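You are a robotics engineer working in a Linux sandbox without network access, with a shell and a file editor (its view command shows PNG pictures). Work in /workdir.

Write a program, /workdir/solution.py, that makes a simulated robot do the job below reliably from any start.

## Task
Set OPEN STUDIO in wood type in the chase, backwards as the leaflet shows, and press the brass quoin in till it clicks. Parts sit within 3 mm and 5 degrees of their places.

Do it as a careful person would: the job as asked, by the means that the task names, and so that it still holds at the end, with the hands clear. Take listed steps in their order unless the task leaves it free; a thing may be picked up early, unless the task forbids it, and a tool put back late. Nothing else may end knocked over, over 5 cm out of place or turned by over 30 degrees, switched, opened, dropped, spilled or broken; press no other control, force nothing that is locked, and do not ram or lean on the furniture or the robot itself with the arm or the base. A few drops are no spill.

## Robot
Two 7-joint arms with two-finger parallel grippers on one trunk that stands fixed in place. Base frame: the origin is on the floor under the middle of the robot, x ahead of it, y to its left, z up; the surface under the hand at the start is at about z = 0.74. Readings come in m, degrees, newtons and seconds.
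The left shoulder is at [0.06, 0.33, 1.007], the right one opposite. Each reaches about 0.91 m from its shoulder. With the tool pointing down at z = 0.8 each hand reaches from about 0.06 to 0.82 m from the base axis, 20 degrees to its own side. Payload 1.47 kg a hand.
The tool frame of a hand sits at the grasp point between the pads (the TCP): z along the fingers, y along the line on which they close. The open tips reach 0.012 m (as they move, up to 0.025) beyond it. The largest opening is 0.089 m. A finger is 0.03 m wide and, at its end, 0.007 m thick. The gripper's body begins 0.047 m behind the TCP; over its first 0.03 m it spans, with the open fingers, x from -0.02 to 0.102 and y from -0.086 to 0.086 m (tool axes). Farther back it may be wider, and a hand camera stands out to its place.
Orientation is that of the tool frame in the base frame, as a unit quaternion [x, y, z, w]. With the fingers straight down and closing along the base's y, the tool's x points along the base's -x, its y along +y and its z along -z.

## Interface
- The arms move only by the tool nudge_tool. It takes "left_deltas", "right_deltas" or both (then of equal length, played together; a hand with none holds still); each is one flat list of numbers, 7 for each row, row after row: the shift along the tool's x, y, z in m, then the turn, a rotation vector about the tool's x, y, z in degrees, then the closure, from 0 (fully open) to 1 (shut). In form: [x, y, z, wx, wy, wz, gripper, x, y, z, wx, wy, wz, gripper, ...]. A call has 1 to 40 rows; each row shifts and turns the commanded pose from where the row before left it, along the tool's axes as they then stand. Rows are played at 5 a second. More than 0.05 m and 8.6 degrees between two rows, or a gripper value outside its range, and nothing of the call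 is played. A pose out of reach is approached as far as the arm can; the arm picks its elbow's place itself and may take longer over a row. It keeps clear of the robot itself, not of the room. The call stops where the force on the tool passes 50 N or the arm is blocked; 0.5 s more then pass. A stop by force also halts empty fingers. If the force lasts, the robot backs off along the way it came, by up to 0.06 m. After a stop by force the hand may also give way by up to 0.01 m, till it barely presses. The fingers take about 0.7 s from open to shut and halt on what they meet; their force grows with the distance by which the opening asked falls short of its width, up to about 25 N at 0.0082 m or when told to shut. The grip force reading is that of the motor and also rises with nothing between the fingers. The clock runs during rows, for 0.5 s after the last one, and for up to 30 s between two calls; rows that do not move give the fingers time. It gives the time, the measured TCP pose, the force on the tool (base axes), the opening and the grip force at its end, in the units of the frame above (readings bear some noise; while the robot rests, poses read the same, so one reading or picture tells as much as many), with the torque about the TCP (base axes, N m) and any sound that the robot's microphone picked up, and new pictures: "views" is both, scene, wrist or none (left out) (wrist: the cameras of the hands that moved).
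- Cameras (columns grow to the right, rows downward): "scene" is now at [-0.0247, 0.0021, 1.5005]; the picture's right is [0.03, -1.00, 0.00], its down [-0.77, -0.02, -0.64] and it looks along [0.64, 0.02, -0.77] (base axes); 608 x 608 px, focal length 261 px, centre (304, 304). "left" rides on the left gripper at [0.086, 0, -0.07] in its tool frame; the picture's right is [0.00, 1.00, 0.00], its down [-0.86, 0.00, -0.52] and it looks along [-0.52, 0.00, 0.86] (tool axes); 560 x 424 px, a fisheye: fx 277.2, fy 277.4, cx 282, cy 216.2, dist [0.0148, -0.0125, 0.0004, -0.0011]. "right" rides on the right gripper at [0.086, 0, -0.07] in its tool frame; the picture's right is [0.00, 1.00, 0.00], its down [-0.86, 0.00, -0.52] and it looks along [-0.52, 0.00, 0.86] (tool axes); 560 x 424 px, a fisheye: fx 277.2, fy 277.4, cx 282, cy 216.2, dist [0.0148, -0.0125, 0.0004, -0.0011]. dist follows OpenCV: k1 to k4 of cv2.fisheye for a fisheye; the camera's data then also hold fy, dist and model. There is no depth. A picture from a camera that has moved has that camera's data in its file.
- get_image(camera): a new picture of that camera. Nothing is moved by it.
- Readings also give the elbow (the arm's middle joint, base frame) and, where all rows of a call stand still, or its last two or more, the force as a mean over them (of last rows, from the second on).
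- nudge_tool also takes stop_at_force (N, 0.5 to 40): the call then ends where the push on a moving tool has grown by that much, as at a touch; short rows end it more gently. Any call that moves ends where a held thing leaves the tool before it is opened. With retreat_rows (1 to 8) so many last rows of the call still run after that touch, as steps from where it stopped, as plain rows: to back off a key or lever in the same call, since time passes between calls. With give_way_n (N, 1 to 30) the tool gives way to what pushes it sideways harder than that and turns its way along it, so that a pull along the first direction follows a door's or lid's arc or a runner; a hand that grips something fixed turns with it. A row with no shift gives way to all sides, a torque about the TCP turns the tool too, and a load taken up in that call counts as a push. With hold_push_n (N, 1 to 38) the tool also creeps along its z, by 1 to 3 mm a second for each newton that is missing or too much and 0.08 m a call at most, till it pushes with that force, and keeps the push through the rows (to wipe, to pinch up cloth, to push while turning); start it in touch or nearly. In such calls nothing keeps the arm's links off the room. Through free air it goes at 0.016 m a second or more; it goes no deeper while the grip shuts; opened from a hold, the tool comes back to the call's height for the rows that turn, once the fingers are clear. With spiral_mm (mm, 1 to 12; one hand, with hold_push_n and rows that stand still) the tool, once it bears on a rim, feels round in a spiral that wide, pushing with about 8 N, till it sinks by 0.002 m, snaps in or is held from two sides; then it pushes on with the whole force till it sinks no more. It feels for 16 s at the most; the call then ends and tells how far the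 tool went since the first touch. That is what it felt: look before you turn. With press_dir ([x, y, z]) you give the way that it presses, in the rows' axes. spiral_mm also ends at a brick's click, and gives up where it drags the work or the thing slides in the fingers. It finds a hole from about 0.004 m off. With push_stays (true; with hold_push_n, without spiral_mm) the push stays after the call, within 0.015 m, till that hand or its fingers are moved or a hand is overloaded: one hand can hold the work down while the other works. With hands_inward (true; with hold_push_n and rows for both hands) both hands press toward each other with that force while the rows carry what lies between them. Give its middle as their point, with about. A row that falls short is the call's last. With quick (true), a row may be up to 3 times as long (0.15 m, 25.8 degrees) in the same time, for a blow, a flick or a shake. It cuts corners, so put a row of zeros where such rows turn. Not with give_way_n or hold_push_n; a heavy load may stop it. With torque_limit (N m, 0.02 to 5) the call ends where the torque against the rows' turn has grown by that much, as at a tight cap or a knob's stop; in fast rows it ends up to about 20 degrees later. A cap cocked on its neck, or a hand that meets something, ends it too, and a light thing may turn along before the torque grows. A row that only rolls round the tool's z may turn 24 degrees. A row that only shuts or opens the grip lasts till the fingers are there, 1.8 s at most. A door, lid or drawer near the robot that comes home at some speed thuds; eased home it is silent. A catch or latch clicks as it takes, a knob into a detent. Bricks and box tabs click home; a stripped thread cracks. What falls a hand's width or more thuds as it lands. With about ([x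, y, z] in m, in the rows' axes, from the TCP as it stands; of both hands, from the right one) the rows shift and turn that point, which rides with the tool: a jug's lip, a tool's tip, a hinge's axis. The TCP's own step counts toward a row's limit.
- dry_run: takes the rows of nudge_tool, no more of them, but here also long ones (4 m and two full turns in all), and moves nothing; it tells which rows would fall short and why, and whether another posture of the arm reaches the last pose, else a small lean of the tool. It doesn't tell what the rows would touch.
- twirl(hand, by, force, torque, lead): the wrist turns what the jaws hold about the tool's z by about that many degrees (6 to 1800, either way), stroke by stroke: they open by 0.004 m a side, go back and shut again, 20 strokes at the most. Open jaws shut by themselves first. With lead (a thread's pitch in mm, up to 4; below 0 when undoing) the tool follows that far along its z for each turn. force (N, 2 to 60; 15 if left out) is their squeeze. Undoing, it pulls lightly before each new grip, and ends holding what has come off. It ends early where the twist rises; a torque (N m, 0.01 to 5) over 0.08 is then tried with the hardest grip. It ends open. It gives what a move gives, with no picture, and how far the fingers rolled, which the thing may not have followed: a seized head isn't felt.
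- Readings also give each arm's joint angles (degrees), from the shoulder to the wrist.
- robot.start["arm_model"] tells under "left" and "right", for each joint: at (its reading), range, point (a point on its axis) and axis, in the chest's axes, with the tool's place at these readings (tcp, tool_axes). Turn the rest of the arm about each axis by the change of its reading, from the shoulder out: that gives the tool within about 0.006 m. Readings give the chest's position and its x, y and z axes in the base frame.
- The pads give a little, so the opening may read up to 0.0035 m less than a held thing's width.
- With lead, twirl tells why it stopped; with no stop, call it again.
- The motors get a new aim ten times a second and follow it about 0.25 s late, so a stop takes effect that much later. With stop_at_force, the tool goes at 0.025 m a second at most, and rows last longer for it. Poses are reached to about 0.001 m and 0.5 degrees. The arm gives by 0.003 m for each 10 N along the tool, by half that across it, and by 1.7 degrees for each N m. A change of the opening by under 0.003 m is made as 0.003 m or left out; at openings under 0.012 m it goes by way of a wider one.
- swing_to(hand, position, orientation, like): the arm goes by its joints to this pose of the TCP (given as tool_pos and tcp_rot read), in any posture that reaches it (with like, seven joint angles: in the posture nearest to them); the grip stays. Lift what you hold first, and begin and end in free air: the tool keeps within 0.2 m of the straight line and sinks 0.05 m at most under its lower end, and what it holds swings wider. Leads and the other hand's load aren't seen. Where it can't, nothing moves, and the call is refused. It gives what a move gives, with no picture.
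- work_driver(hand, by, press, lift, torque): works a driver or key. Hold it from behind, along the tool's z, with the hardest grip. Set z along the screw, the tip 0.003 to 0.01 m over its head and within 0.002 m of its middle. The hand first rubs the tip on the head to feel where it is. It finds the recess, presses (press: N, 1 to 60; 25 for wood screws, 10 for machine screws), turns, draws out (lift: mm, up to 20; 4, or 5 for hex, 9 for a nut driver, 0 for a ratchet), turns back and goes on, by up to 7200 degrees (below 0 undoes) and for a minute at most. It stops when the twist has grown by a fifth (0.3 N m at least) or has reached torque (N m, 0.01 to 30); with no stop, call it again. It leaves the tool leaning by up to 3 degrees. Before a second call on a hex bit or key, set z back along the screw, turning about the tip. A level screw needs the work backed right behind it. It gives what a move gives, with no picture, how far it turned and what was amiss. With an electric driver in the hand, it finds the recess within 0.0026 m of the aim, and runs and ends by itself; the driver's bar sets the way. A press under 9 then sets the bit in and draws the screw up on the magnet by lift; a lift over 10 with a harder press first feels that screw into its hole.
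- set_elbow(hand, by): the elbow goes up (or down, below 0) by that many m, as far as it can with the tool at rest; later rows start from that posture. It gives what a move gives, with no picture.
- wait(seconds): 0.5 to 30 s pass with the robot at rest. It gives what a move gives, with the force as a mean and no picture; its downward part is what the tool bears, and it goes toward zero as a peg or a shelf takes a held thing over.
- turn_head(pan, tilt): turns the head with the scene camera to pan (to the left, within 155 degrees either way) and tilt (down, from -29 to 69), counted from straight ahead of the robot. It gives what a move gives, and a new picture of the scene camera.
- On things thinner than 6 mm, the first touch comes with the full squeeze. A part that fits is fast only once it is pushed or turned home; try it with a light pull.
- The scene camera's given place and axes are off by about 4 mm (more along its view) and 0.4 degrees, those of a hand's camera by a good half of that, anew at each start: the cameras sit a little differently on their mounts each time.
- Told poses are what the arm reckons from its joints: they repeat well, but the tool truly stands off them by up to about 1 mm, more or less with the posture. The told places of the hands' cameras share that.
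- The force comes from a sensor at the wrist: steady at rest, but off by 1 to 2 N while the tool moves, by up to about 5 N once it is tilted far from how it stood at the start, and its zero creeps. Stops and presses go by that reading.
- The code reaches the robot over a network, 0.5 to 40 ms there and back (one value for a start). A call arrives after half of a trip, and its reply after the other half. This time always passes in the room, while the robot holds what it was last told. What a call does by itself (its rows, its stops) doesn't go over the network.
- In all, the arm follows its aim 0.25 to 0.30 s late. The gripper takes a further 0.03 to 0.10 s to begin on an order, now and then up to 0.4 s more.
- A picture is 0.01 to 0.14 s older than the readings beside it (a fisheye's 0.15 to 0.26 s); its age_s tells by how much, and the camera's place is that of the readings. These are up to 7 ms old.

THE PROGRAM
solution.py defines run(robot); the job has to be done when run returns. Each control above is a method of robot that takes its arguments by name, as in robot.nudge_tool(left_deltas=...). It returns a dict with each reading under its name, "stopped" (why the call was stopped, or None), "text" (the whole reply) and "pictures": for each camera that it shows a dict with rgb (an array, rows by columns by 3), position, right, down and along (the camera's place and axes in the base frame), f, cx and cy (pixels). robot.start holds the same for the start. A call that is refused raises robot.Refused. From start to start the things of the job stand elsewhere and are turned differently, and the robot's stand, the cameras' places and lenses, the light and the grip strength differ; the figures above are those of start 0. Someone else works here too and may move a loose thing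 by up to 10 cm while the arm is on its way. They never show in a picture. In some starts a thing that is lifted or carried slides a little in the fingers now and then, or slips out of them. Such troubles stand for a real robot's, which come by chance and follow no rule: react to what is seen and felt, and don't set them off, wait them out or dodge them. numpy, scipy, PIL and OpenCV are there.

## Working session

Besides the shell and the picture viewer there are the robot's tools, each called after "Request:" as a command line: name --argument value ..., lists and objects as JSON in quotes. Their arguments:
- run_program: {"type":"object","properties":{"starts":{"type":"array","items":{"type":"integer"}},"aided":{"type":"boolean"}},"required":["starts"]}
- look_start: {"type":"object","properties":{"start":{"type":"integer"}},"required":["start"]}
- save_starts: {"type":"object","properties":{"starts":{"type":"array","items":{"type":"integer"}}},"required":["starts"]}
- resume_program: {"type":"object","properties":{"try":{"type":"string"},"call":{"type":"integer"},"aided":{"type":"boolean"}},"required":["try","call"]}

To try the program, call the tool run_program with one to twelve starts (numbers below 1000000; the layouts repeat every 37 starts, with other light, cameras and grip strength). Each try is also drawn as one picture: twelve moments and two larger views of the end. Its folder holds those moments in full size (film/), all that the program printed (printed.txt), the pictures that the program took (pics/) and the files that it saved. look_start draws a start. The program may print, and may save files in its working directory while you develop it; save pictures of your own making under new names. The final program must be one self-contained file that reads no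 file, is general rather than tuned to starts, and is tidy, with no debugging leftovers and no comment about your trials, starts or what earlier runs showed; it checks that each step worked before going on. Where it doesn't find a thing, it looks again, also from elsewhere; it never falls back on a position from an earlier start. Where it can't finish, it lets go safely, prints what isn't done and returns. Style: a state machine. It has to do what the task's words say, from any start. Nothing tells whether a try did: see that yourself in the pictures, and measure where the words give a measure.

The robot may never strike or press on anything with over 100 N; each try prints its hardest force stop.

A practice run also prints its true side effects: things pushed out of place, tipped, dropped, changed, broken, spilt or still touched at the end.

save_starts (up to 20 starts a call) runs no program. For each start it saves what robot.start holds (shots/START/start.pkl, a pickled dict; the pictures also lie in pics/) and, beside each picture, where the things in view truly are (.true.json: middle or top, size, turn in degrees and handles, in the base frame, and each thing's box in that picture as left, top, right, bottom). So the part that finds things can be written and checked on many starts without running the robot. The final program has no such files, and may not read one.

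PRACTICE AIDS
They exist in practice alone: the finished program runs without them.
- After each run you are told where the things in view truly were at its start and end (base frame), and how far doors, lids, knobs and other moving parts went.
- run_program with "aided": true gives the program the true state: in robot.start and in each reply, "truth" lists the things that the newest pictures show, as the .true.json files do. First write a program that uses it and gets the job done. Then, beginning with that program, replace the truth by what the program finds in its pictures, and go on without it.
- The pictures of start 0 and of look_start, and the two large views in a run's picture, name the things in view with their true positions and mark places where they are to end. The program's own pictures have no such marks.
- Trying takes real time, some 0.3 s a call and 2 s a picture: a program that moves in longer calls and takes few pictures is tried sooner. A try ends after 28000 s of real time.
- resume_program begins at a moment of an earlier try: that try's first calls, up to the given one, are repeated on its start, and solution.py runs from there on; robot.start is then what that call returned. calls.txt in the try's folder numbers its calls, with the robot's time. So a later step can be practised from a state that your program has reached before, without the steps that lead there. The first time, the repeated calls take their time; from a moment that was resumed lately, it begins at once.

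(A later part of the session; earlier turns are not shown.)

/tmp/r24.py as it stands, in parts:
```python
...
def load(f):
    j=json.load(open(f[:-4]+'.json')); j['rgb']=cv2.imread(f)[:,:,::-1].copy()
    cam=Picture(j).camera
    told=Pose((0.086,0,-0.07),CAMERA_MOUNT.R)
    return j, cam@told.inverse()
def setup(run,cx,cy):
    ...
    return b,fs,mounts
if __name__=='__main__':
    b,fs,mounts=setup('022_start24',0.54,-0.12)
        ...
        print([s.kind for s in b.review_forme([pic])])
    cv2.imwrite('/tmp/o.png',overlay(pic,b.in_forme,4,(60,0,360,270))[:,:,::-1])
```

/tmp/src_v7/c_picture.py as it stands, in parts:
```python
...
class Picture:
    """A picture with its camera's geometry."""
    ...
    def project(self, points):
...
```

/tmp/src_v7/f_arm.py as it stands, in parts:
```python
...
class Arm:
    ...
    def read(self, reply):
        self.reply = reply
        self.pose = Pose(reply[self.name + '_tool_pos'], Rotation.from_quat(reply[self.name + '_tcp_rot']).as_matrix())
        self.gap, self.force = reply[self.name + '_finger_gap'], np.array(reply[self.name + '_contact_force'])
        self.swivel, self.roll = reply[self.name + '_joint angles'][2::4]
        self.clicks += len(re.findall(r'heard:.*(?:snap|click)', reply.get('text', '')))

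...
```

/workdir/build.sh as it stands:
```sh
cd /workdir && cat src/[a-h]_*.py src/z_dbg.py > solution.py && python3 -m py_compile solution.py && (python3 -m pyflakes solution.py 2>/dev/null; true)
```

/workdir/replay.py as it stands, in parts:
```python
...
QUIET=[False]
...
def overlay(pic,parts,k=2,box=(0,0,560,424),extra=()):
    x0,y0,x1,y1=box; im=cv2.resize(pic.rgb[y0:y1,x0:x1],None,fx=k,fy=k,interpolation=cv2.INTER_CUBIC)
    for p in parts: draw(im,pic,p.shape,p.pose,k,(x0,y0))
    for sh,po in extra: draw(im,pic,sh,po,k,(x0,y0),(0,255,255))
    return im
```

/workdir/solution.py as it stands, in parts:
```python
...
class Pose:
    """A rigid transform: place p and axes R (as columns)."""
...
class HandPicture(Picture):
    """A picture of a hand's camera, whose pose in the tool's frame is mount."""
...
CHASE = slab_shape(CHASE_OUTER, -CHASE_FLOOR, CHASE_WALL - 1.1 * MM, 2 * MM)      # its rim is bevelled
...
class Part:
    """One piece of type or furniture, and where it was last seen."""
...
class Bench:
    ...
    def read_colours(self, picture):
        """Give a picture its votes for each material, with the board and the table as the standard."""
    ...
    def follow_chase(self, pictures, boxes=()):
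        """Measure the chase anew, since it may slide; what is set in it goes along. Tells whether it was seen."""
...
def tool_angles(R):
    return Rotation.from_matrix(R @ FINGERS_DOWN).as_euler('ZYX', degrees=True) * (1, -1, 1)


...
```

Request:
run_program --starts '[24,22]'

```text
start 24: the program ran to its end; ended at 932 s after 348 calls; force stops 0; side effects: none; picture: runs/023_start24/film.png
truly, at the start (base frame, m): wooden spacer middle [0.548, 0.013, 0.761], turned -20.0 degrees; letter o type middle [0.393, -0.394, 0.752], turned 70.0 degrees; letter p type middle [0.668, 0.173, 0.764], turned 5.0 degrees; letter e type middle [0.503, -0.327, 0.764], turned -72.0 degrees; letter n type middle [0.546, 0.248, 0.764], turned -160.0 degrees; wooden spacer middle [0.41, -0.455, 0.749], turned -153.0 degrees; furniture stick middle [0.625, 0.079, 0.761], turned 86.0 degrees; letter s type middle [0.401, -0.024, 0.752], turned 155.0 degrees; letter t type middle [0.395, -0.105, 0.752], turned -137.0 degrees; letter u type middle [0.714, -0.094, 0.764], turned -170.0 degrees; letter d type middle [0.471, 0.085, 0.764], turned 78.0 degrees; letter i type middle [0.391, -0.277, 0.752], turned 177.0 degrees; letter o type middle [0.408, 0.174, 0.752], turned 146.0 degrees; furniture stick middle [0.571, -0.465, 0.761], turned -1.0 degrees; spring quoin middle [0.693, -0.372, 0.763], turned -97.0 degrees; iron chase middle [0.54, -0.12, 0.759], turned -90.0 degrees
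truly, at the end (base frame, m): wooden spacer middle [0.586, -0.053, 0.765], turned -90.0 degrees; letter o type middle [0.586, -0.163, 0.768], turned -90.0 degrees; letter p type middle [0.586, -0.134, 0.768], turned -90.0 degrees; letter e type middle [0.586, -0.107, 0.768], turned -90.0 degrees; letter n type middle [0.586, -0.079, 0.768], turned 90.0 degrees; wooden spacer middle [0.586, -0.189, 0.765], turned -90.0 degrees; furniture stick middle [0.558, -0.121, 0.765], turned -90.0 degrees; letter s type middle [0.53, -0.186, 0.768], turned 90.0 degrees; letter t type middle [0.53, -0.16, 0.768], turned -90.0 degrees; letter u type middle [0.53, -0.132, 0.768], turned -90.0 degrees; letter d type middle [0.53, -0.102, 0.768], turned -90.0 degrees; letter i type middle [0.53, -0.08, 0.768], turned -90.0 degrees; letter o type middle [0.53, -0.057, 0.768], turned -90.0 degrees; furniture stick middle [0.502, -0.12, 0.765], turned -90.0 degrees; spring quoin middle [0.484, -0.12, 0.767], turned 90.0 degrees; watercolour block middle [0.48, -0.65, 0.748], turned -105.0 degrees
On the way: the spacer was missed.
The forme is set and the quoin has clicked.

start 22: the program ran to its end; ended at 1017 s after 369 calls; force stops 0; side effects: none; picture: runs/023_start22/film.png
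truly, at the start (base frame, m): wooden spacer middle [0.664, 0.385, 0.761], turned -113.0 degrees; letter o type middle [0.604, -0.364, 0.764], turned 99.0 degrees; letter p type middle [0.511, 0.179, 0.764], turned 147.0 degrees; letter e type middle [0.662, -0.244, 0.764], turned -147.0 degrees; letter n type middle [0.776, 0.098, 0.764], turned 81.0 degrees; wooden spacer middle [0.438, -0.047, 0.749], turned 54.0 degrees; furniture stick middle [0.441, 0.124, 0.749], turned 109.0 degrees; letter s type middle [0.532, 0.385, 0.764], turned -110.0 degrees; letter t type middle [0.711, 0.048, 0.764], turned 58.0 degrees; letter u type middle [0.731, -0.148, 0.764], turned 129.0 degrees; letter d type middle [0.62, 0.319, 0.764], turned -176.0 degrees; letter i type middle [0.761, -0.052, 0.764], turned 100.0 degrees; letter o type middle [0.467, 0.272, 0.752], turned -92.0 degrees; furniture stick middle [0.459, -0.202, 0.749], turned 69.0 degrees; spring quoin middle [0.777, 0.17, 0.763], turned 120.0 degrees; iron chase middle [0.59, 0.03, 0.759], turned -90.0 degrees
truly, at the end (base frame, m): wooden spacer middle [0.636, 0.098, 0.765], turned 90.0 degrees; letter o type middle [0.636, -0.013, 0.768], turned -90.0 degrees; letter p type middle [0.636, 0.016, 0.768], turned -90.0 degrees; letter e type middle [0.636, 0.043, 0.768], turned -90.0 degrees; letter n type middle [0.636, 0.071, 0.768], turned 90.0 degrees; wooden spacer middle [0.636, -0.039, 0.765], turned -90.0 degrees; furniture stick middle [0.608, 0.031, 0.765], turned -90.0 degrees; letter s type middle [0.58, -0.036, 0.768], turned -90.0 degrees; letter t type middle [0.58, -0.01, 0.768], turned -90.0 degrees; letter u type middle [0.58, 0.018, 0.768], turned -90.0 degrees; letter d type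 middle [0.58, 0.048, 0.768], turned -90.0 degrees; letter i type middle [0.58, 0.07, 0.768], turned 90.0 degrees; letter o type middle [0.58, 0.092, 0.768], turned 90.0 degrees; furniture stick middle [0.552, 0.031, 0.765], turned -90.0 degrees; spring quoin middle [0.534, 0.03, 0.767], turned -90.0 degrees; watercolour block middle [0.53, -0.5, 0.748], turned -105.0 degrees
On the way: the T slipped out of the fingers.
The forme is set and the quoin has clicked.
```

Request:
run_program --starts '[26,27,28,29,30,31]'

```text
start 26: the program ran to its end; ended at 1190 s after 423 calls; force stops 0; side effects: none; picture: runs/024_start26/film.png
truly, at the start (base frame, m): wooden spacer middle [0.67, 0.294, 0.761], turned -127.0 degrees; letter o type middle [0.511, -0.428, 0.764], turned 81.0 degrees; letter p type middle [0.47, 0.141, 0.752], turned -57.0 degrees; letter e type middle [0.72, -0.286, 0.764], turned 30.0 degrees; letter n type middle [0.79, 0.093, 0.764], turned 28.0 degrees; wooden spacer middle [0.439, -0.297, 0.749], turned 126.0 degrees; furniture stick middle [0.756, 0.211, 0.761], turned -102.0 degrees; letter s type middle [0.77, 0.024, 0.764], turned 156.0 degrees; letter t type middle [0.795, -0.209, 0.764], turned 111.0 degrees; letter u type middle [0.569, -0.228, 0.764], turned -43.0 degrees; letter d type middle [0.576, 0.148, 0.764], turned 15.0 degrees; letter i type middle [0.435, -0.231, 0.752], turned -144.0 degrees; letter o type middle [0.53, 0.229, 0.764], turned 93.0 degrees; furniture stick middle [0.748, -0.374, 0.761], turned -149.0 degrees; spring quoin middle [0.713, -0.047, 0.763], turned -50.0 degrees; watercolour block middle [0.53, -0.665, 0.748], turned -93.0 degrees
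truly, at the end (base frame, m): wooden spacer middle [0.636, -0.002, 0.765], turned 90.0 degrees; letter o type middle [0.636, -0.113, 0.768], turned -90.0 degrees; letter p type middle [0.636, -0.084, 0.768], turned -90.0 degrees; letter e type middle [0.636, -0.057, 0.768], turned -90.0 degrees; letter n type middle [0.636, -0.029, 0.768], turned 90.0 degrees; wooden spacer middle [0.636, -0.139, 0.765], turned -90.0 degrees; furniture stick middle [0.552, -0.07, 0.765], turned 90.0 degrees; letter s type middle [0.58, -0.136, 0.768], turned -90.0 degrees; letter t type middle [0.58, -0.11, 0.768], turned -90.0 degrees; letter u type middle [0.58, -0.082, 0.768], turned -90.0 degrees; letter d type middle [0.58, -0.052, 0.768], turned -90.0 degrees; letter i type middle [0.58, -0.03, 0.768], turned -90.0 degrees; letter o type middle [0.58, -0.007, 0.768], turned 90.0 degrees; furniture stick middle [0.608, -0.07, 0.765], turned 90.0 degrees; spring quoin middle [0.534, -0.07, 0.767], turned 90.0 degrees; watercolour block middle [0.53, -0.6, 0.748], turned -105.0 degrees
On the way: the E was missed.
The forme is set and the quoin has clicked.

start 27: the program ran to its end; ended at 863 s after 328 calls; force stops 0; side effects: none; picture: runs/024_start27/film.png
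truly, at the start (base frame, m): wooden spacer middle [0.393, 0.322, 0.749], turned 158.0 degrees; letter o type middle [0.487, -0.249, 0.764], turned -132.0 degrees; letter p type middle [0.571, 0.389, 0.764], turned 174.0 degrees; letter e type middle [0.389, -0.2, 0.752], turned 66.0 degrees; letter n type middle [0.408, 0.084, 0.752], turned -175.0 degrees; wooden spacer middle [0.519, -0.323, 0.761], turned 143.0 degrees; furniture stick middle [0.667, 0.267, 0.761], turned 114.0 degrees; letter s type middle [0.489, 0.421, 0.764], turned -161.0 degrees; letter t type middle [0.464, -0.168, 0.764], turned -48.0 degrees; letter u type middle [0.718, 0.085, 0.764], turned -12.0 degrees; letter d type middle [0.414, 0.178, 0.752], turned 28.0 degrees; letter i type middle [0.447, -0.337, 0.761], turned -118.0 degrees; letter o type middle [0.406, 0.266, 0.752], turned -94.0 degrees; furniture stick middle [0.697, -0.236, 0.761], turned 148.0 degrees; spring quoin middle [0.7, -0.053, 0.763], turned -68.0 degrees; iron chase middle [0.54, 0.03, 0.759], turned -90.0 degrees
truly, at the end (base frame, m): wooden spacer middle [0.586, 0.098, 0.765], turned 90.0 degrees; letter o type middle [0.586, -0.013, 0.768], turned -90.0 degrees; letter p type middle [0.586, 0.016, 0.768], turned -90.0 degrees; letter e type middle [0.586, 0.043, 0.768], turned -90.0 degrees; letter n type middle [0.586, 0.071, 0.768], turned 90.0 degrees; wooden spacer middle [0.586, -0.039, 0.765], turned -90.0 degrees; furniture stick middle [0.558, 0.03, 0.765], turned -90.0 degrees; letter s type middle [0.53, -0.036, 0.768], turned -90.0 degrees; letter t type middle [0.53, -0.01, 0.768], turned -90.0 degrees; letter u type middle [0.53, 0.018, 0.768], turned -90.0 degrees; letter d type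 middle [0.53, 0.048, 0.768], turned -90.0 degrees; letter i type middle [0.53, 0.07, 0.768], turned -90.0 degrees; letter o type middle [0.53, 0.092, 0.768], turned -90.0 degrees; furniture stick middle [0.502, 0.031, 0.765], turned -90.0 degrees; spring quoin middle [0.484, 0.03, 0.767], turned 89.0 degrees; watercolour block middle [0.48, -0.5, 0.748], turned -105.0 degrees
The forme is set and the quoin has clicked.

start 28: the program ran to its end; ended at 871 s after 327 calls; force stops 0; side effects: none; picture: runs/024_start28/film.png
truly, at the start (base frame, m): wooden spacer middle [0.726, 0.235, 0.761], turned -178.0 degrees; letter o type middle [0.749, -0.348, 0.764], turned 34.0 degrees; letter p type middle [0.547, 0.073, 0.764], turned -60.0 degrees; letter e type middle [0.523, -0.283, 0.764], turned 100.0 degrees; letter n type middle [0.446, 0.005, 0.752], turned -47.0 degrees; wooden spacer middle [0.626, -0.411, 0.761], turned -106.0 degrees; furniture stick middle [0.67, 0.309, 0.761], turned 97.0 degrees; letter s type middle [0.625, 0.178, 0.764], turned -113.0 degrees; letter t type middle [0.444, -0.372, 0.752], turned 60.0 degrees; letter u type middle [0.771, -0.092, 0.764], turned 10.0 degrees; letter d type middle [0.466, -0.076, 0.752], turned -86.0 degrees; letter i type middle [0.487, -0.427, 0.758], turned -120.0 degrees; letter o type middle [0.746, 0.059, 0.764], turned -39.0 degrees; furniture stick middle [0.716, -0.223, 0.761], turned 170.0 degrees; spring quoin middle [0.448, -0.221, 0.751], turned 176.0 degrees; iron chase middle [0.59, -0.07, 0.759], turned -90.0 degrees
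truly, at the end (base frame, m): wooden spacer middle [0.636, -0.002, 0.765], turned 90.0 degrees; letter o type middle [0.636, -0.113, 0.768], turned -90.0 degrees; letter p type middle [0.636, -0.084, 0.768], turned -90.0 degrees; letter e type middle [0.636, -0.057, 0.768], turned -90.0 degrees; letter n type middle [0.636, -0.029, 0.768], turned 90.0 degrees; wooden spacer middle [0.636, -0.139, 0.765], turned 90.0 degrees; furniture stick middle [0.552, -0.07, 0.765], turned -90.0 degrees; letter s type middle [0.58, -0.136, 0.768], turned 90.0 degrees; letter t type middle [0.58, -0.11, 0.768], turned -90.0 degrees; letter u type middle [0.58, -0.082, 0.768], turned -90.0 degrees; letter d type middle [0.58, -0.052, 0.768], turned -90.0 degrees; letter i type middle [0.58, -0.03, 0.768], turned 90.0 degrees; letter o type middle [0.58, -0.007, 0.768], turned -90.0 degrees; furniture stick middle [0.608, -0.07, 0.765], turned -90.0 degrees; spring quoin middle [0.534, -0.07, 0.767], turned -90.0 degrees; watercolour block middle [0.53, -0.6, 0.748], turned -105.0 degrees
The forme is set and the quoin has clicked.

start 29: the program ran to its end; ended at 925 s after 332 calls; force stops 0; side effects: none; picture: runs/024_start29/film.png
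truly, at the start (base frame, m): wooden spacer middle [0.432, 0.225, 0.75], turned 77.0 degrees; letter o type middle [0.687, -0.316, 0.764], turned 62.0 degrees; letter p type middle [0.701, -0.166, 0.764], turned 23.0 degrees; letter e type middle [0.525, 0.094, 0.764], turned -128.0 degrees; letter n type middle [0.41, 0.279, 0.752], turned -78.0 degrees; wooden spacer middle [0.696, -0.244, 0.761], turned -148.0 degrees; furniture stick middle [0.664, 0.142, 0.761], turned 99.0 degrees; letter s type middle [0.642, 0.257, 0.764], turned 115.0 degrees; letter t type middle [0.385, -0.025, 0.752], turned -88.0 degrees; letter u type middle [0.407, 0.027, 0.752], turned 65.0 degrees; letter d type middle [0.727, 0.009, 0.764], turned 118.0 degrees; letter i type middle [0.507, -0.435, 0.764], turned -111.0 degrees; letter o type middle [0.551, 0.309, 0.764], turned 39.0 degrees; furniture stick middle [0.64, -0.29, 0.761], turned -89.0 degrees; spring quoin middle [0.535, 0.157, 0.763], turned 166.0 degrees; iron chase middle [0.54, -0.07, 0.759], turned -90.0 degrees
truly, at the end (base frame, m): wooden spacer middle [0.586, -0.002, 0.765], turned -90.0 degrees; letter o type middle [0.586, -0.113, 0.768], turned 90.0 degrees; letter p type middle [0.586, -0.084, 0.768], turned -90.0 degrees; letter e type middle [0.586, -0.057, 0.768], turned -90.0 degrees; letter n type middle [0.586, -0.029, 0.768], turned 90.0 degrees; wooden spacer middle [0.586, -0.139, 0.765], turned 90.0 degrees; furniture stick middle [0.558, -0.07, 0.765], turned -90.0 degrees; letter s type middle [0.53, -0.136, 0.768], turned 90.0 degrees; letter t type middle [0.53, -0.11, 0.768], turned -90.0 degrees; letter u type middle [0.53, -0.082, 0.768], turned -90.0 degrees; letter d type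 middle [0.53, -0.052, 0.768], turned -90.0 degrees; letter i type middle [0.53, -0.03, 0.768], turned -90.0 degrees; letter o type middle [0.53, -0.008, 0.768], turned 90.0 degrees; furniture stick middle [0.502, -0.07, 0.765], turned 90.0 degrees; spring quoin middle [0.484, -0.07, 0.767], turned -90.0 degrees; watercolour block middle [0.48, -0.6, 0.748], turned -105.0 degrees
The forme is set and the quoin has clicked.

start 30: the program ran to its end; ended at 964 s after 345 calls; force stops 0; side effects: none; picture: runs/024_start30/film.png
truly, at the start (base frame, m): wooden spacer middle [0.713, -0.062, 0.761], turned 110.0 degrees; letter o type middle [0.417, -0.208, 0.752], turned -143.0 degrees; letter p type middle [0.657, 0.176, 0.764], turned 154.0 degrees; letter e type middle [0.714, -0.32, 0.764], turned -119.0 degrees; letter n type middle [0.667, 0.093, 0.764], turned -89.0 degrees; wooden spacer middle [0.737, -0.245, 0.761], turned 111.0 degrees; furniture stick middle [0.395, 0.104, 0.749], turned 118.0 degrees; letter s type middle [0.532, 0.069, 0.764], turned 3.0 degrees; letter t type middle [0.525, -0.264, 0.764], turned -99.0 degrees; letter u type middle [0.444, -0.274, 0.76], turned -47.0 degrees; letter d type middle [0.545, 0.273, 0.764], turned 72.0 degrees; letter i type middle [0.446, -0.433, 0.76], turned -93.0 degrees; letter o type middle [0.664, -0.163, 0.764], turned -95.0 degrees; furniture stick middle [0.614, -0.481, 0.761], turned 127.0 degrees; spring quoin middle [0.405, -0.073, 0.751], turned -33.0 degrees; iron chase middle [0.54, -0.12, 0.759], turned -90.0 degrees
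truly, at the end (base frame, m): wooden spacer middle [0.586, -0.189, 0.765], turned 90.0 degrees; letter o type middle [0.586, -0.163, 0.768], turned 90.0 degrees; letter p type middle [0.586, -0.134, 0.768], turned -90.0 degrees; letter e type middle [0.586, -0.107, 0.768], turned -90.0 degrees; letter n type middle [0.586, -0.079, 0.768], turned -90.0 degrees; wooden spacer middle [0.586, -0.052, 0.765], turned -90.0 degrees; furniture stick middle [0.558, -0.12, 0.765], turned -90.0 degrees; letter s type middle [0.53, -0.186, 0.768], turned 90.0 degrees; letter t type middle [0.53, -0.16, 0.768], turned -90.0 degrees; letter u type middle [0.53, -0.132, 0.768], turned -90.0 degrees; letter d type middle [0.53, -0.102, 0.768], turned -90.0 degrees; letter i type middle [0.53, -0.08, 0.768], turned -90.0 degrees; letter o type middle [0.53, -0.057, 0.768], turned -90.0 degrees; furniture stick middle [0.502, -0.12, 0.765], turned -90.0 degrees; spring quoin middle [0.484, -0.12, 0.767], turned 89.0 degrees; watercolour block middle [0.48, -0.65, 0.748], turned -105.0 degrees
The forme is set and the quoin has clicked.

start 31: the program ran to its end; ended at 985 s after 360 calls; force stops 0; side effects: none; picture: runs/024_start31/film.png
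truly, at the start (base frame, m): wooden spacer middle [0.611, 0.269, 0.761], turned 95.0 degrees; letter o type middle [0.697, -0.477, 0.764], turned 123.0 degrees; letter p type middle [0.617, 0.152, 0.764], turned -44.0 degrees; letter e type middle [0.561, -0.352, 0.764], turned -148.0 degrees; letter n type middle [0.542, 0.247, 0.764], turned 76.0 degrees; wooden spacer middle [0.781, -0.352, 0.761], turned -179.0 degrees; furniture stick middle [0.742, 0.109, 0.761], turned 150.0 degrees; letter s type middle [0.522, 0.016, 0.764], turned -111.0 degrees; letter t type middle [0.464, -0.393, 0.752], turned 114.0 degrees; letter u type middle [0.541, -0.511, 0.764], turned -53.0 degrees; letter d type middle [0.772, -0.112, 0.764], turned -86.0 degrees; letter i type middle [0.439, -0.23, 0.752], turned 113.0 degrees; letter o type middle [0.437, 0.055, 0.752], turned -49.0 degrees; furniture stick middle [0.717, -0.327, 0.761], turned -88.0 degrees; spring quoin middle [0.788, -0.008, 0.763], turned -101.0 degrees; iron chase middle [0.59, -0.12, 0.759], turned -90.0 degrees
truly, at the end (base frame, m): wooden spacer middle [0.636, -0.052, 0.765], turned -90.0 degrees; letter o type middle [0.58, -0.057, 0.768], turned 90.0 degrees; letter p type middle [0.636, -0.134, 0.768], turned -90.0 degrees; letter e type middle [0.636, -0.107, 0.768], turned -90.0 degrees; letter n type middle [0.636, -0.079, 0.768], turned 90.0 degrees; wooden spacer middle [0.636, -0.189, 0.765], turned 90.0 degrees; furniture stick middle [0.552, -0.12, 0.765], turned 90.0 degrees; letter s type middle [0.58, -0.187, 0.768], turned 90.0 degrees; letter t type middle [0.58, -0.16, 0.768], turned -90.0 degrees; letter u type middle [0.58, -0.132, 0.768], turned -90.0 degrees; letter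 d type middle [0.58, -0.103, 0.768], turned -90.0 degrees; letter i type middle [0.58, -0.08, 0.768], turned -90.0 degrees; letter o type middle [0.636, -0.163, 0.768], turned 90.0 degrees; furniture stick middle [0.608, -0.12, 0.765], turned 90.0 degrees; spring quoin middle [0.534, -0.12, 0.767], turned 90.0 degrees; watercolour block middle [0.53, -0.65, 0.748], turned -105.0 degrees
On the way: the O was missed.
The forme is set and the quoin has clicked.
```

```bash
cd /workdir && python3 - <<'E'
import glob,cv2,numpy as np,json
for run in ('023_start24','024_start26','024_start31'):
    fs=sorted(glob.glob(f'runs/{run}/pics/*_[lr]*.png'))
    print(run,' '.join(f.split('/')[-1][:5].replace('_','') for f in fs))
print(sorted(glob.glob('runs/024_start26/film/*')))
E
```

```text
023_start24 000l 000r 004l 006l 007l 008l 010l 011l 014r 015r 016r 018r 019r 020r 024r 030r 032r 033r 035r 038r 043r 058r 060r 065r 081r 085l 090l 103l 106r 111r 124r 128l 133l 134l 152l 159l 161l 165l 179l 181l 186l 213r 215r 220r 233r 235r 239r 251r 253r 258r 270r 273r 277r 289r 295r 303r 305r 309r 322r 324r 329r 343r 346r 350r 374r 376r 381r 387r 393r
024_start26 000l 000r 005l 007l 008l 009l 011l 012l 015r 016r 017r 019r 020r 021r 025r 030r 045r 048r 053r 067r 069r 074r 089r 092r 098r 099r 100r 102r 104r 109r 123r 126l 132l 138l 139l 140l 142l 143l 144l 145l 146l 147l 149r 151r 152r 153r 154r 155r 156r 157r 161l 167l 172l 173l 175l 176l 177l 180l 187l 190l 197l 202r 206r 219r 225r 230l 234l 247l 250r 255r 278r 281l 286l 298l 302r 309r 311r 316r 330r 332r 337r 351r 354l 359l 372l 376r 380r 391r 394l 399l 413l 415l 423l 425l 429l 452l 455r 459r 465r 472r
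024_start31 000l 000r 005l 007l 008l 009l 011l 012l 015r 016r 017r 019r 020r 021r 025r 031r 046r 049r 056r 057r 058r 060r 063r 068r 069r 084r 089l 093l 106l 110r 115r 131r 134l 139l 151l 154l 158l 173l 176r 181r 203r 206r 210r 223r 226r 230r 244r 246r 251r 265r 271r 274r 281r 283r 288r 300r 308r 310r 314r 328r 330r 335r 348r 352l 356l 379r 382l 390l 392l 396l 403l 409l
['runs/024_start26/film/00_0s.png', 'runs/024_start26/film/01_37s.png', 'runs/024_start26/film/02_90s.png', 'runs/024_start26/film/03_135s.png', 'runs/024_start26/film/04_197s.png', 'runs/024_start26/film/05_249s.png', 'runs/024_start26/film/06_392s.png', 'runs/024_start26/film/07_489s.png', 'runs/024_start26/film/08_677s.png', 'runs/024_start26/film/09_939s.png', 'runs/024_start26/film/10_1043s.png', 'runs/024_start26/film/11_1190s.png']
```

View /workdir/runs/024_start26/film.png

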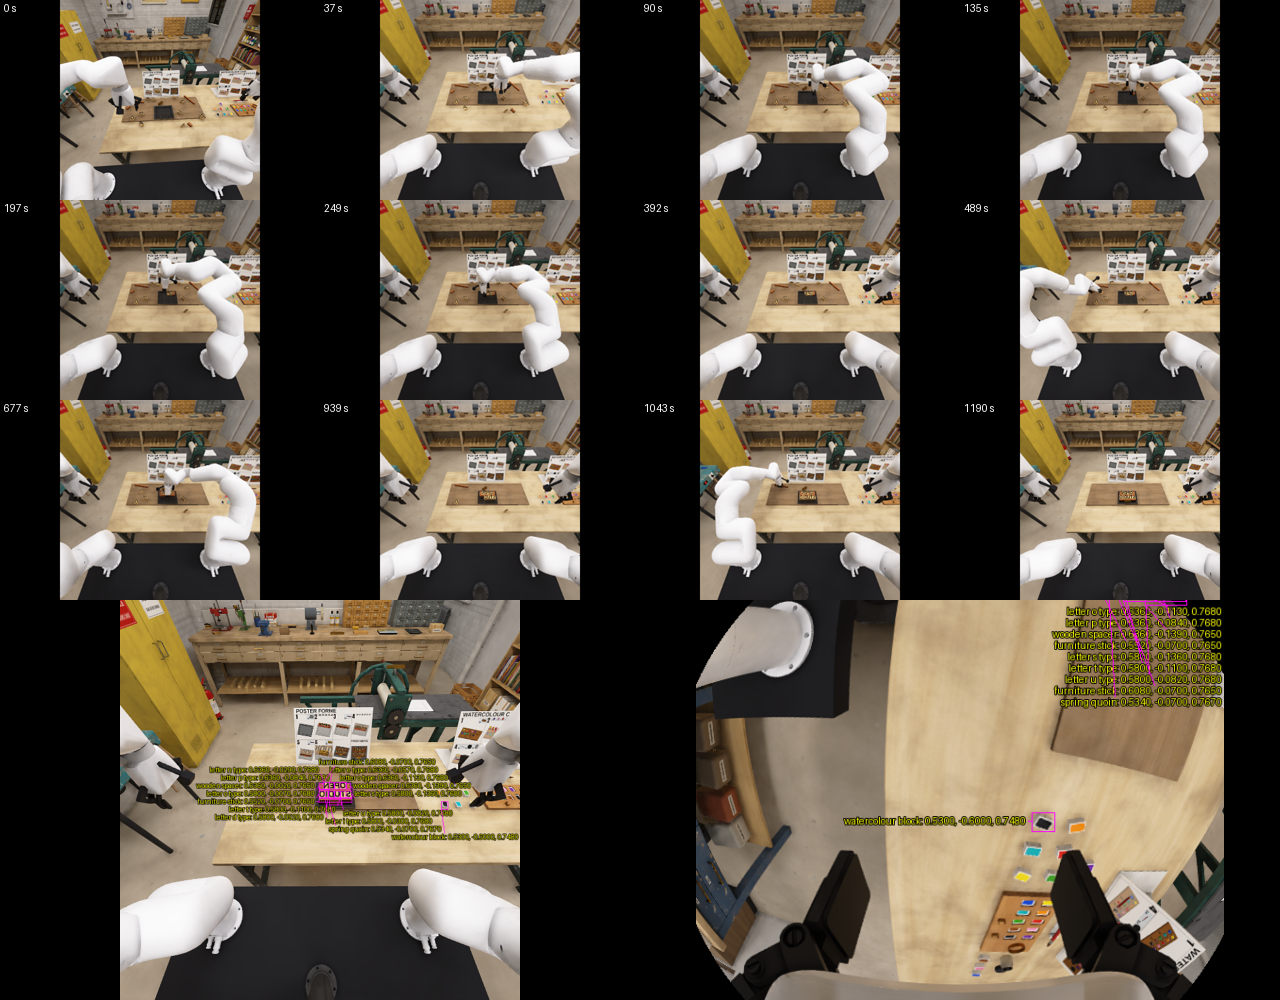

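```bash
cd /workdir && cat > /tmp/v26.py <<'E'
exec(open('/tmp/r24.py').read().split("if __name__")[0])
def im(run,n):
    f=[f for f in glob.glob(f'runs/{run}/pics/{n}*.png')][0]; i=cv2.imread(f); cv2.putText(i,run[-2:]+' '+n,(5,20),0,0.6,(0,255,0),2); return i,f
i,f=im('024_start26','000_right'); p=Picture(load(f)[0])
for P in ((0.53,-0.6,0.748),(0.53,-0.665,0.748)): cv2.circle(i,tuple(p.project(np.array(P)).astype(int)),13,(255,0,255),1)
rows=[[i]+[im('024_start26',n)[0] for n in ('092','098','100')],[im('023_start24',n)[0] for n in ('024','030','033','038')],[im('024_start31',n)[0] for n in ('049','056','058','063')]]
cv2.imwrite('/tmp/o.png',np.vstack([np.hstack(r) for r in rows]))
E
python3 /tmp/v26.py
```

```text
(no output)
```

View /tmp/o.png

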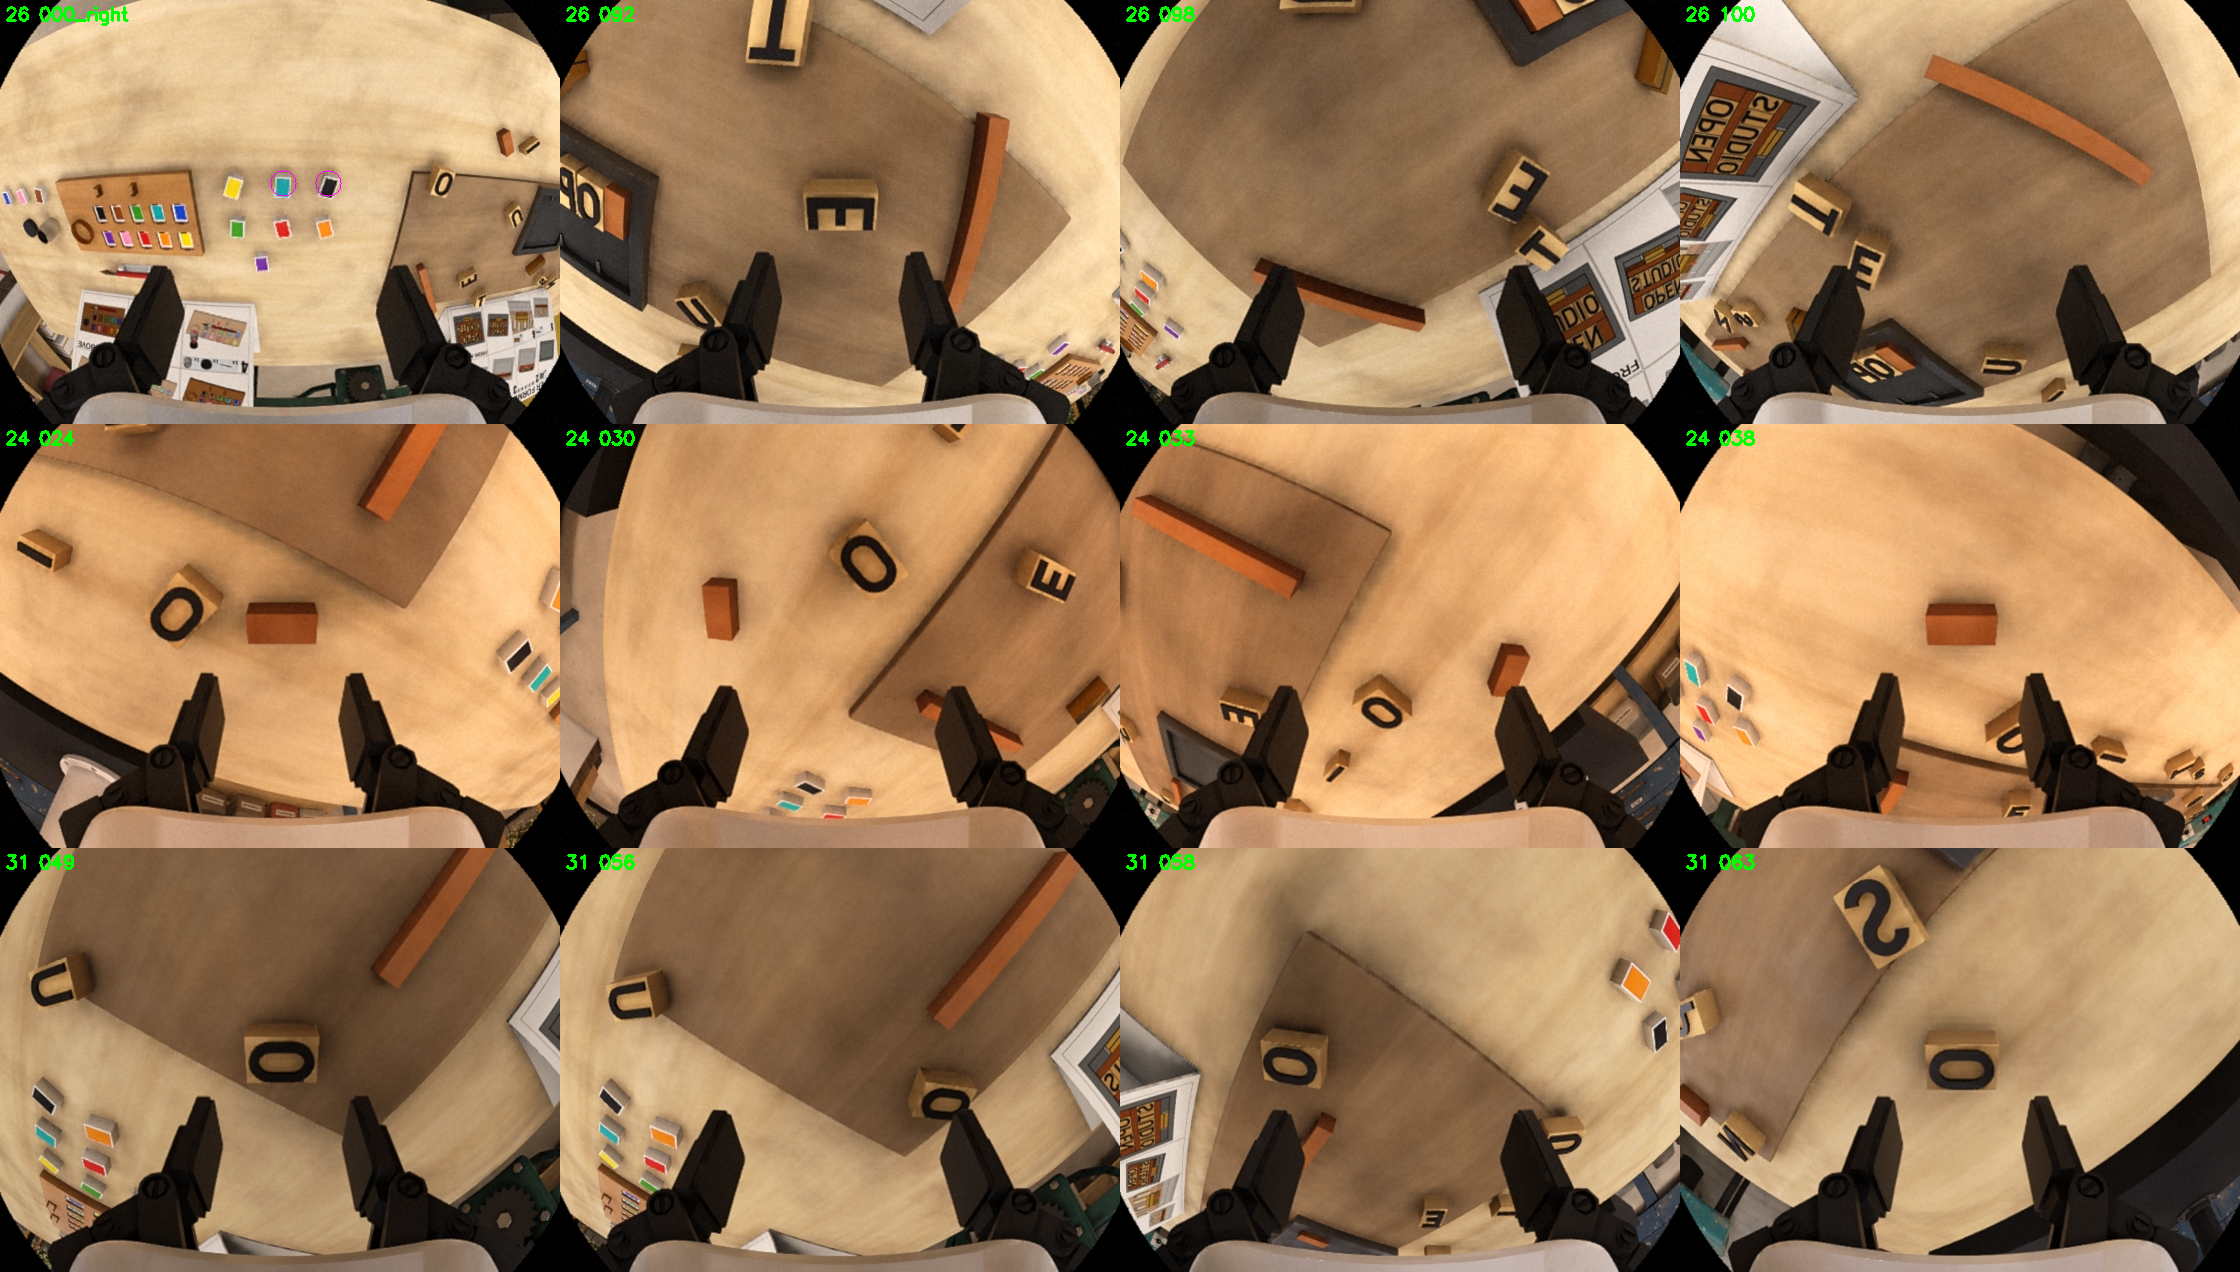

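```bash
cd /workdir && cat > /tmp/mm.py <<'E'
import sys,glob,cv2,numpy as np
run=sys.argv[1]; ims=[]
for n in sys.argv[2].split(','):
    f=glob.glob(f'/workdir/runs/{run}/pics/{n}*.png')[0]; i=cv2.imread(f); cv2.putText(i,f.split('/')[-1],(5,20),0,0.6,(0,255,0),2); ims.append(i)
while len(ims)%4: ims.append(0*ims[0])
o=np.vstack([np.hstack(ims[k:k+4]) for k in range(0,len(ims),4)])
cv2.imwrite('/tmp/o.png',cv2.resize(o,None,fx=.8,fy=.8,interpolation=cv2.INTER_AREA))
E
python3 /tmp/mm.py 024_start26 123,126,132,138,140,161,167,172,175,180,187,190,197,202,206,219
```

```text
(no output)
```

View /tmp/o.png

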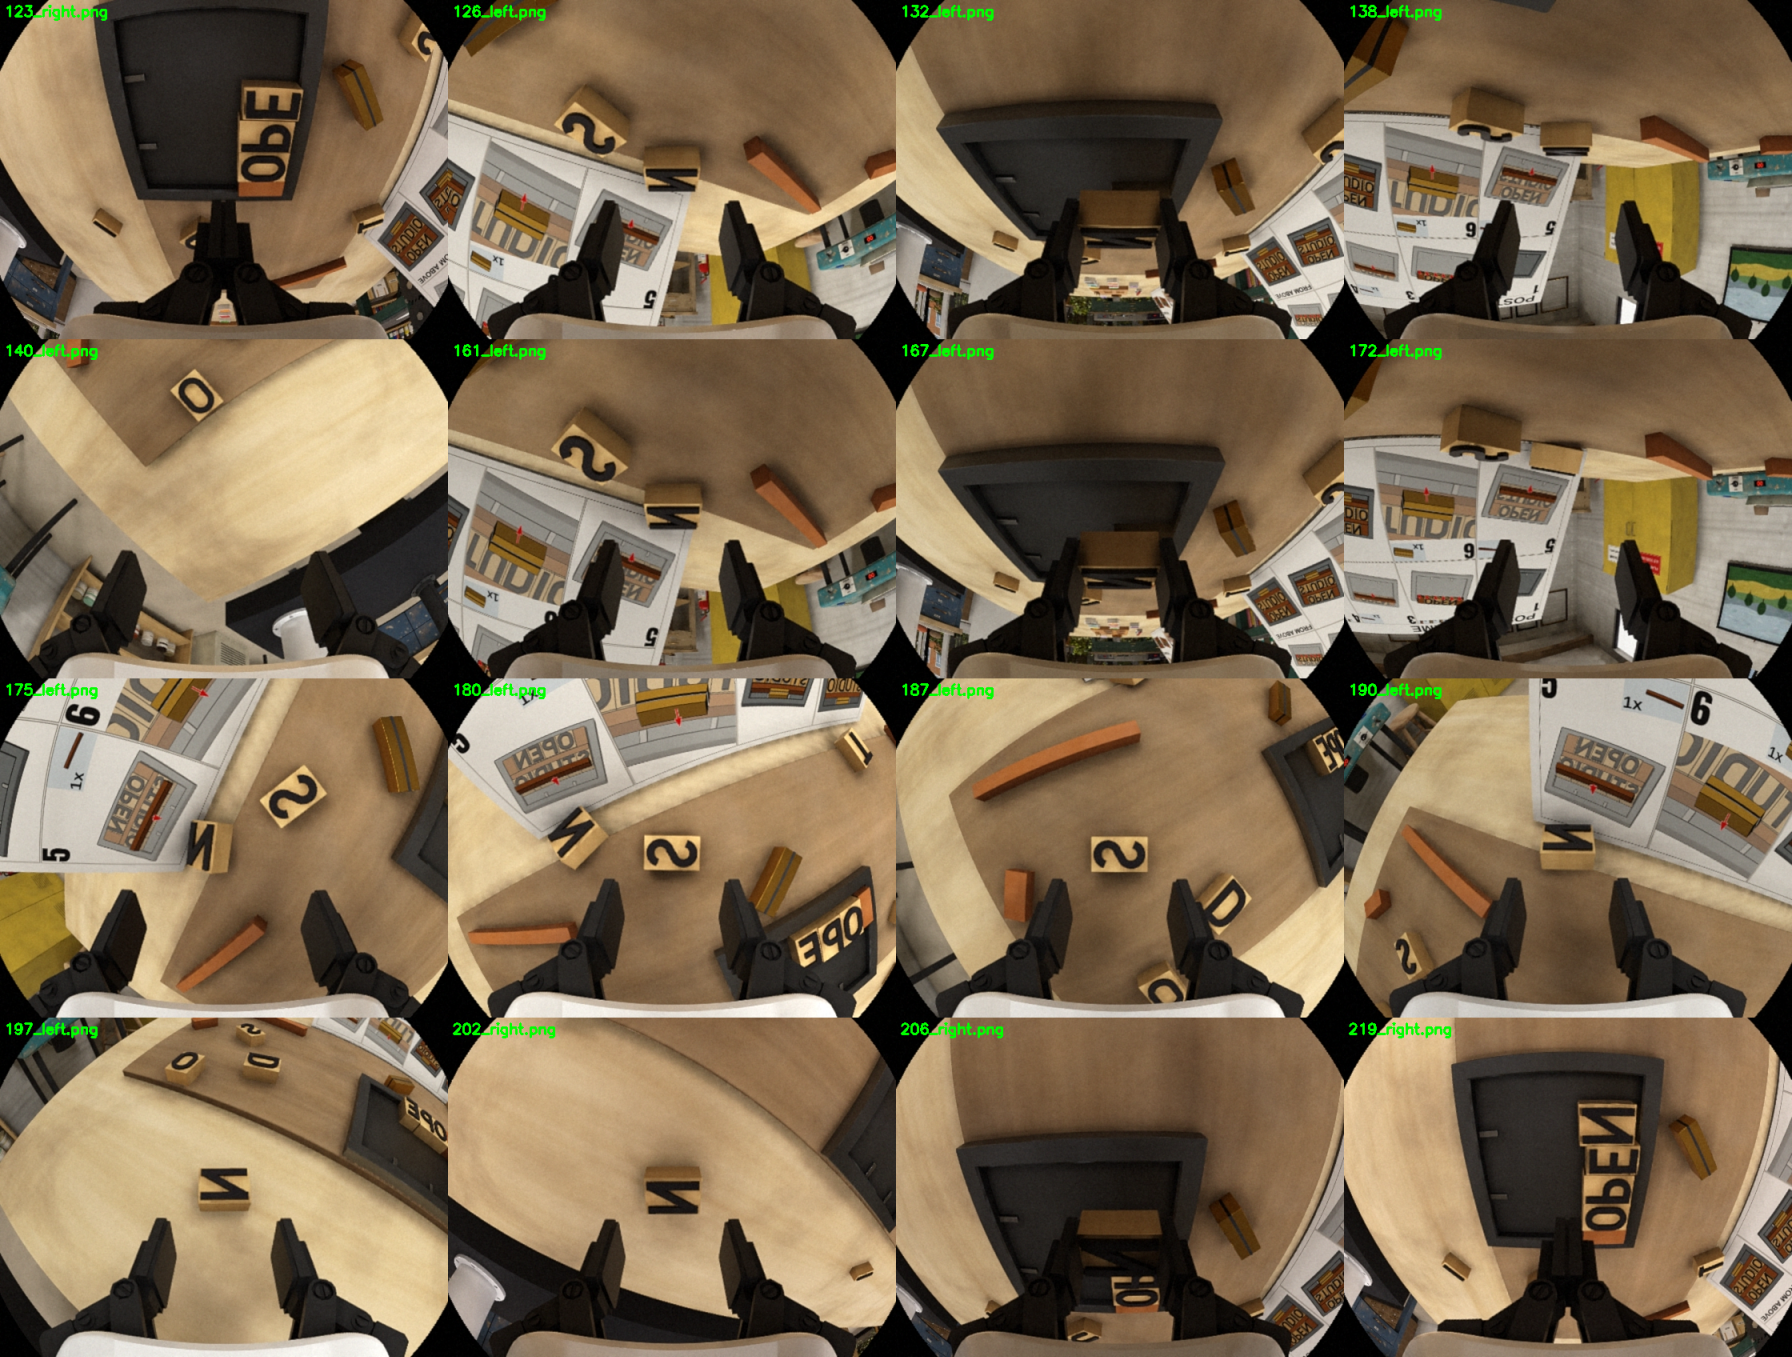

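```bash
cd /workdir && cp solution.py /tmp/final_v8.py && rm -rf /tmp/src_v8 && cp -r src /tmp/src_v8 && cat > /tmp/r26.py <<'E'
exec(open('/tmp/r24.py').read().split("if __name__")[0])
for n in '126,132,138,161,167,172'.split(','):
    f=glob.glob(f'runs/024_start26/pics/{n}*.png')[0]; d,t=load(f); print(n,t.p*1000,tool_angles(t.R))
QUIET[0]=True
b,fs,mounts=setup('024_start26',0.59,-0.07)
QUIET[0]=False
for s in b.slots[:4]: s.part=Part(s.kind,b.chase@Pose(s.place))
for n in ('132','167'):
    f=glob.glob(f'runs/024_start26/pics/{n}*.png')[0]
    pic=HandPicture(*load(f),0.042,mounts['left']); b.read_colours(pic)
    print(b.follow_chase([pic]))
cv2.imwrite('/tmp/o.png',overlay(pic,b.in_forme,3,extra=[(CHASE,b.chase)])[:,:,::-1])
E
python3 /tmp/r26.py; sed -n 108,128p runs/024_start26/calls.txt; sh build.sh
```

```text
126 [758.69  77.07 839.75] [28.4  22.35 -0.02]
132 [620.29 -13.94 817.43] [-89.61  22.87   0.14]
138 [726.05  59.98 838.39] [28.49 53.07 -0.61]
161 [769.18  79.58 839.65] [28.45 22.83 -0.01]
167 [618.5  -12.81 815.98] [-89.73  22.63   0.25]
172 [730.23  60.4  845.5 ] [28.19 60.07  0.45]
True [ 0.59 -0.07  0.76] [ 0.66 -0.07  0.75]
  follow 0.80 342
True
  follow 0.84 339
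True
108 313.3 s nudge_tool
109 314.2 s nudge_tool
110 316.3 s nudge_tool
111 322.6 s nudge_tool
112 324.5 s nudge_tool
113 326.5 s nudge_tool
114 328.4 s nudge_tool
115 330.9 s nudge_tool
116 332.9 s nudge_tool
117 334.8 s nudge_tool
118 336.7 s nudge_tool
119 340.4 s nudge_tool
120 344.1 s nudge_tool
121 346.1 s nudge_tool
122 348.0 s nudge_tool
123 349.9 s nudge_tool
124 352.4 s nudge_tool
125 354.4 s nudge_tool
126 356.3 s nudge_tool
127 358.2 s nudge_tool
128 391.5 s nudge_tool
```

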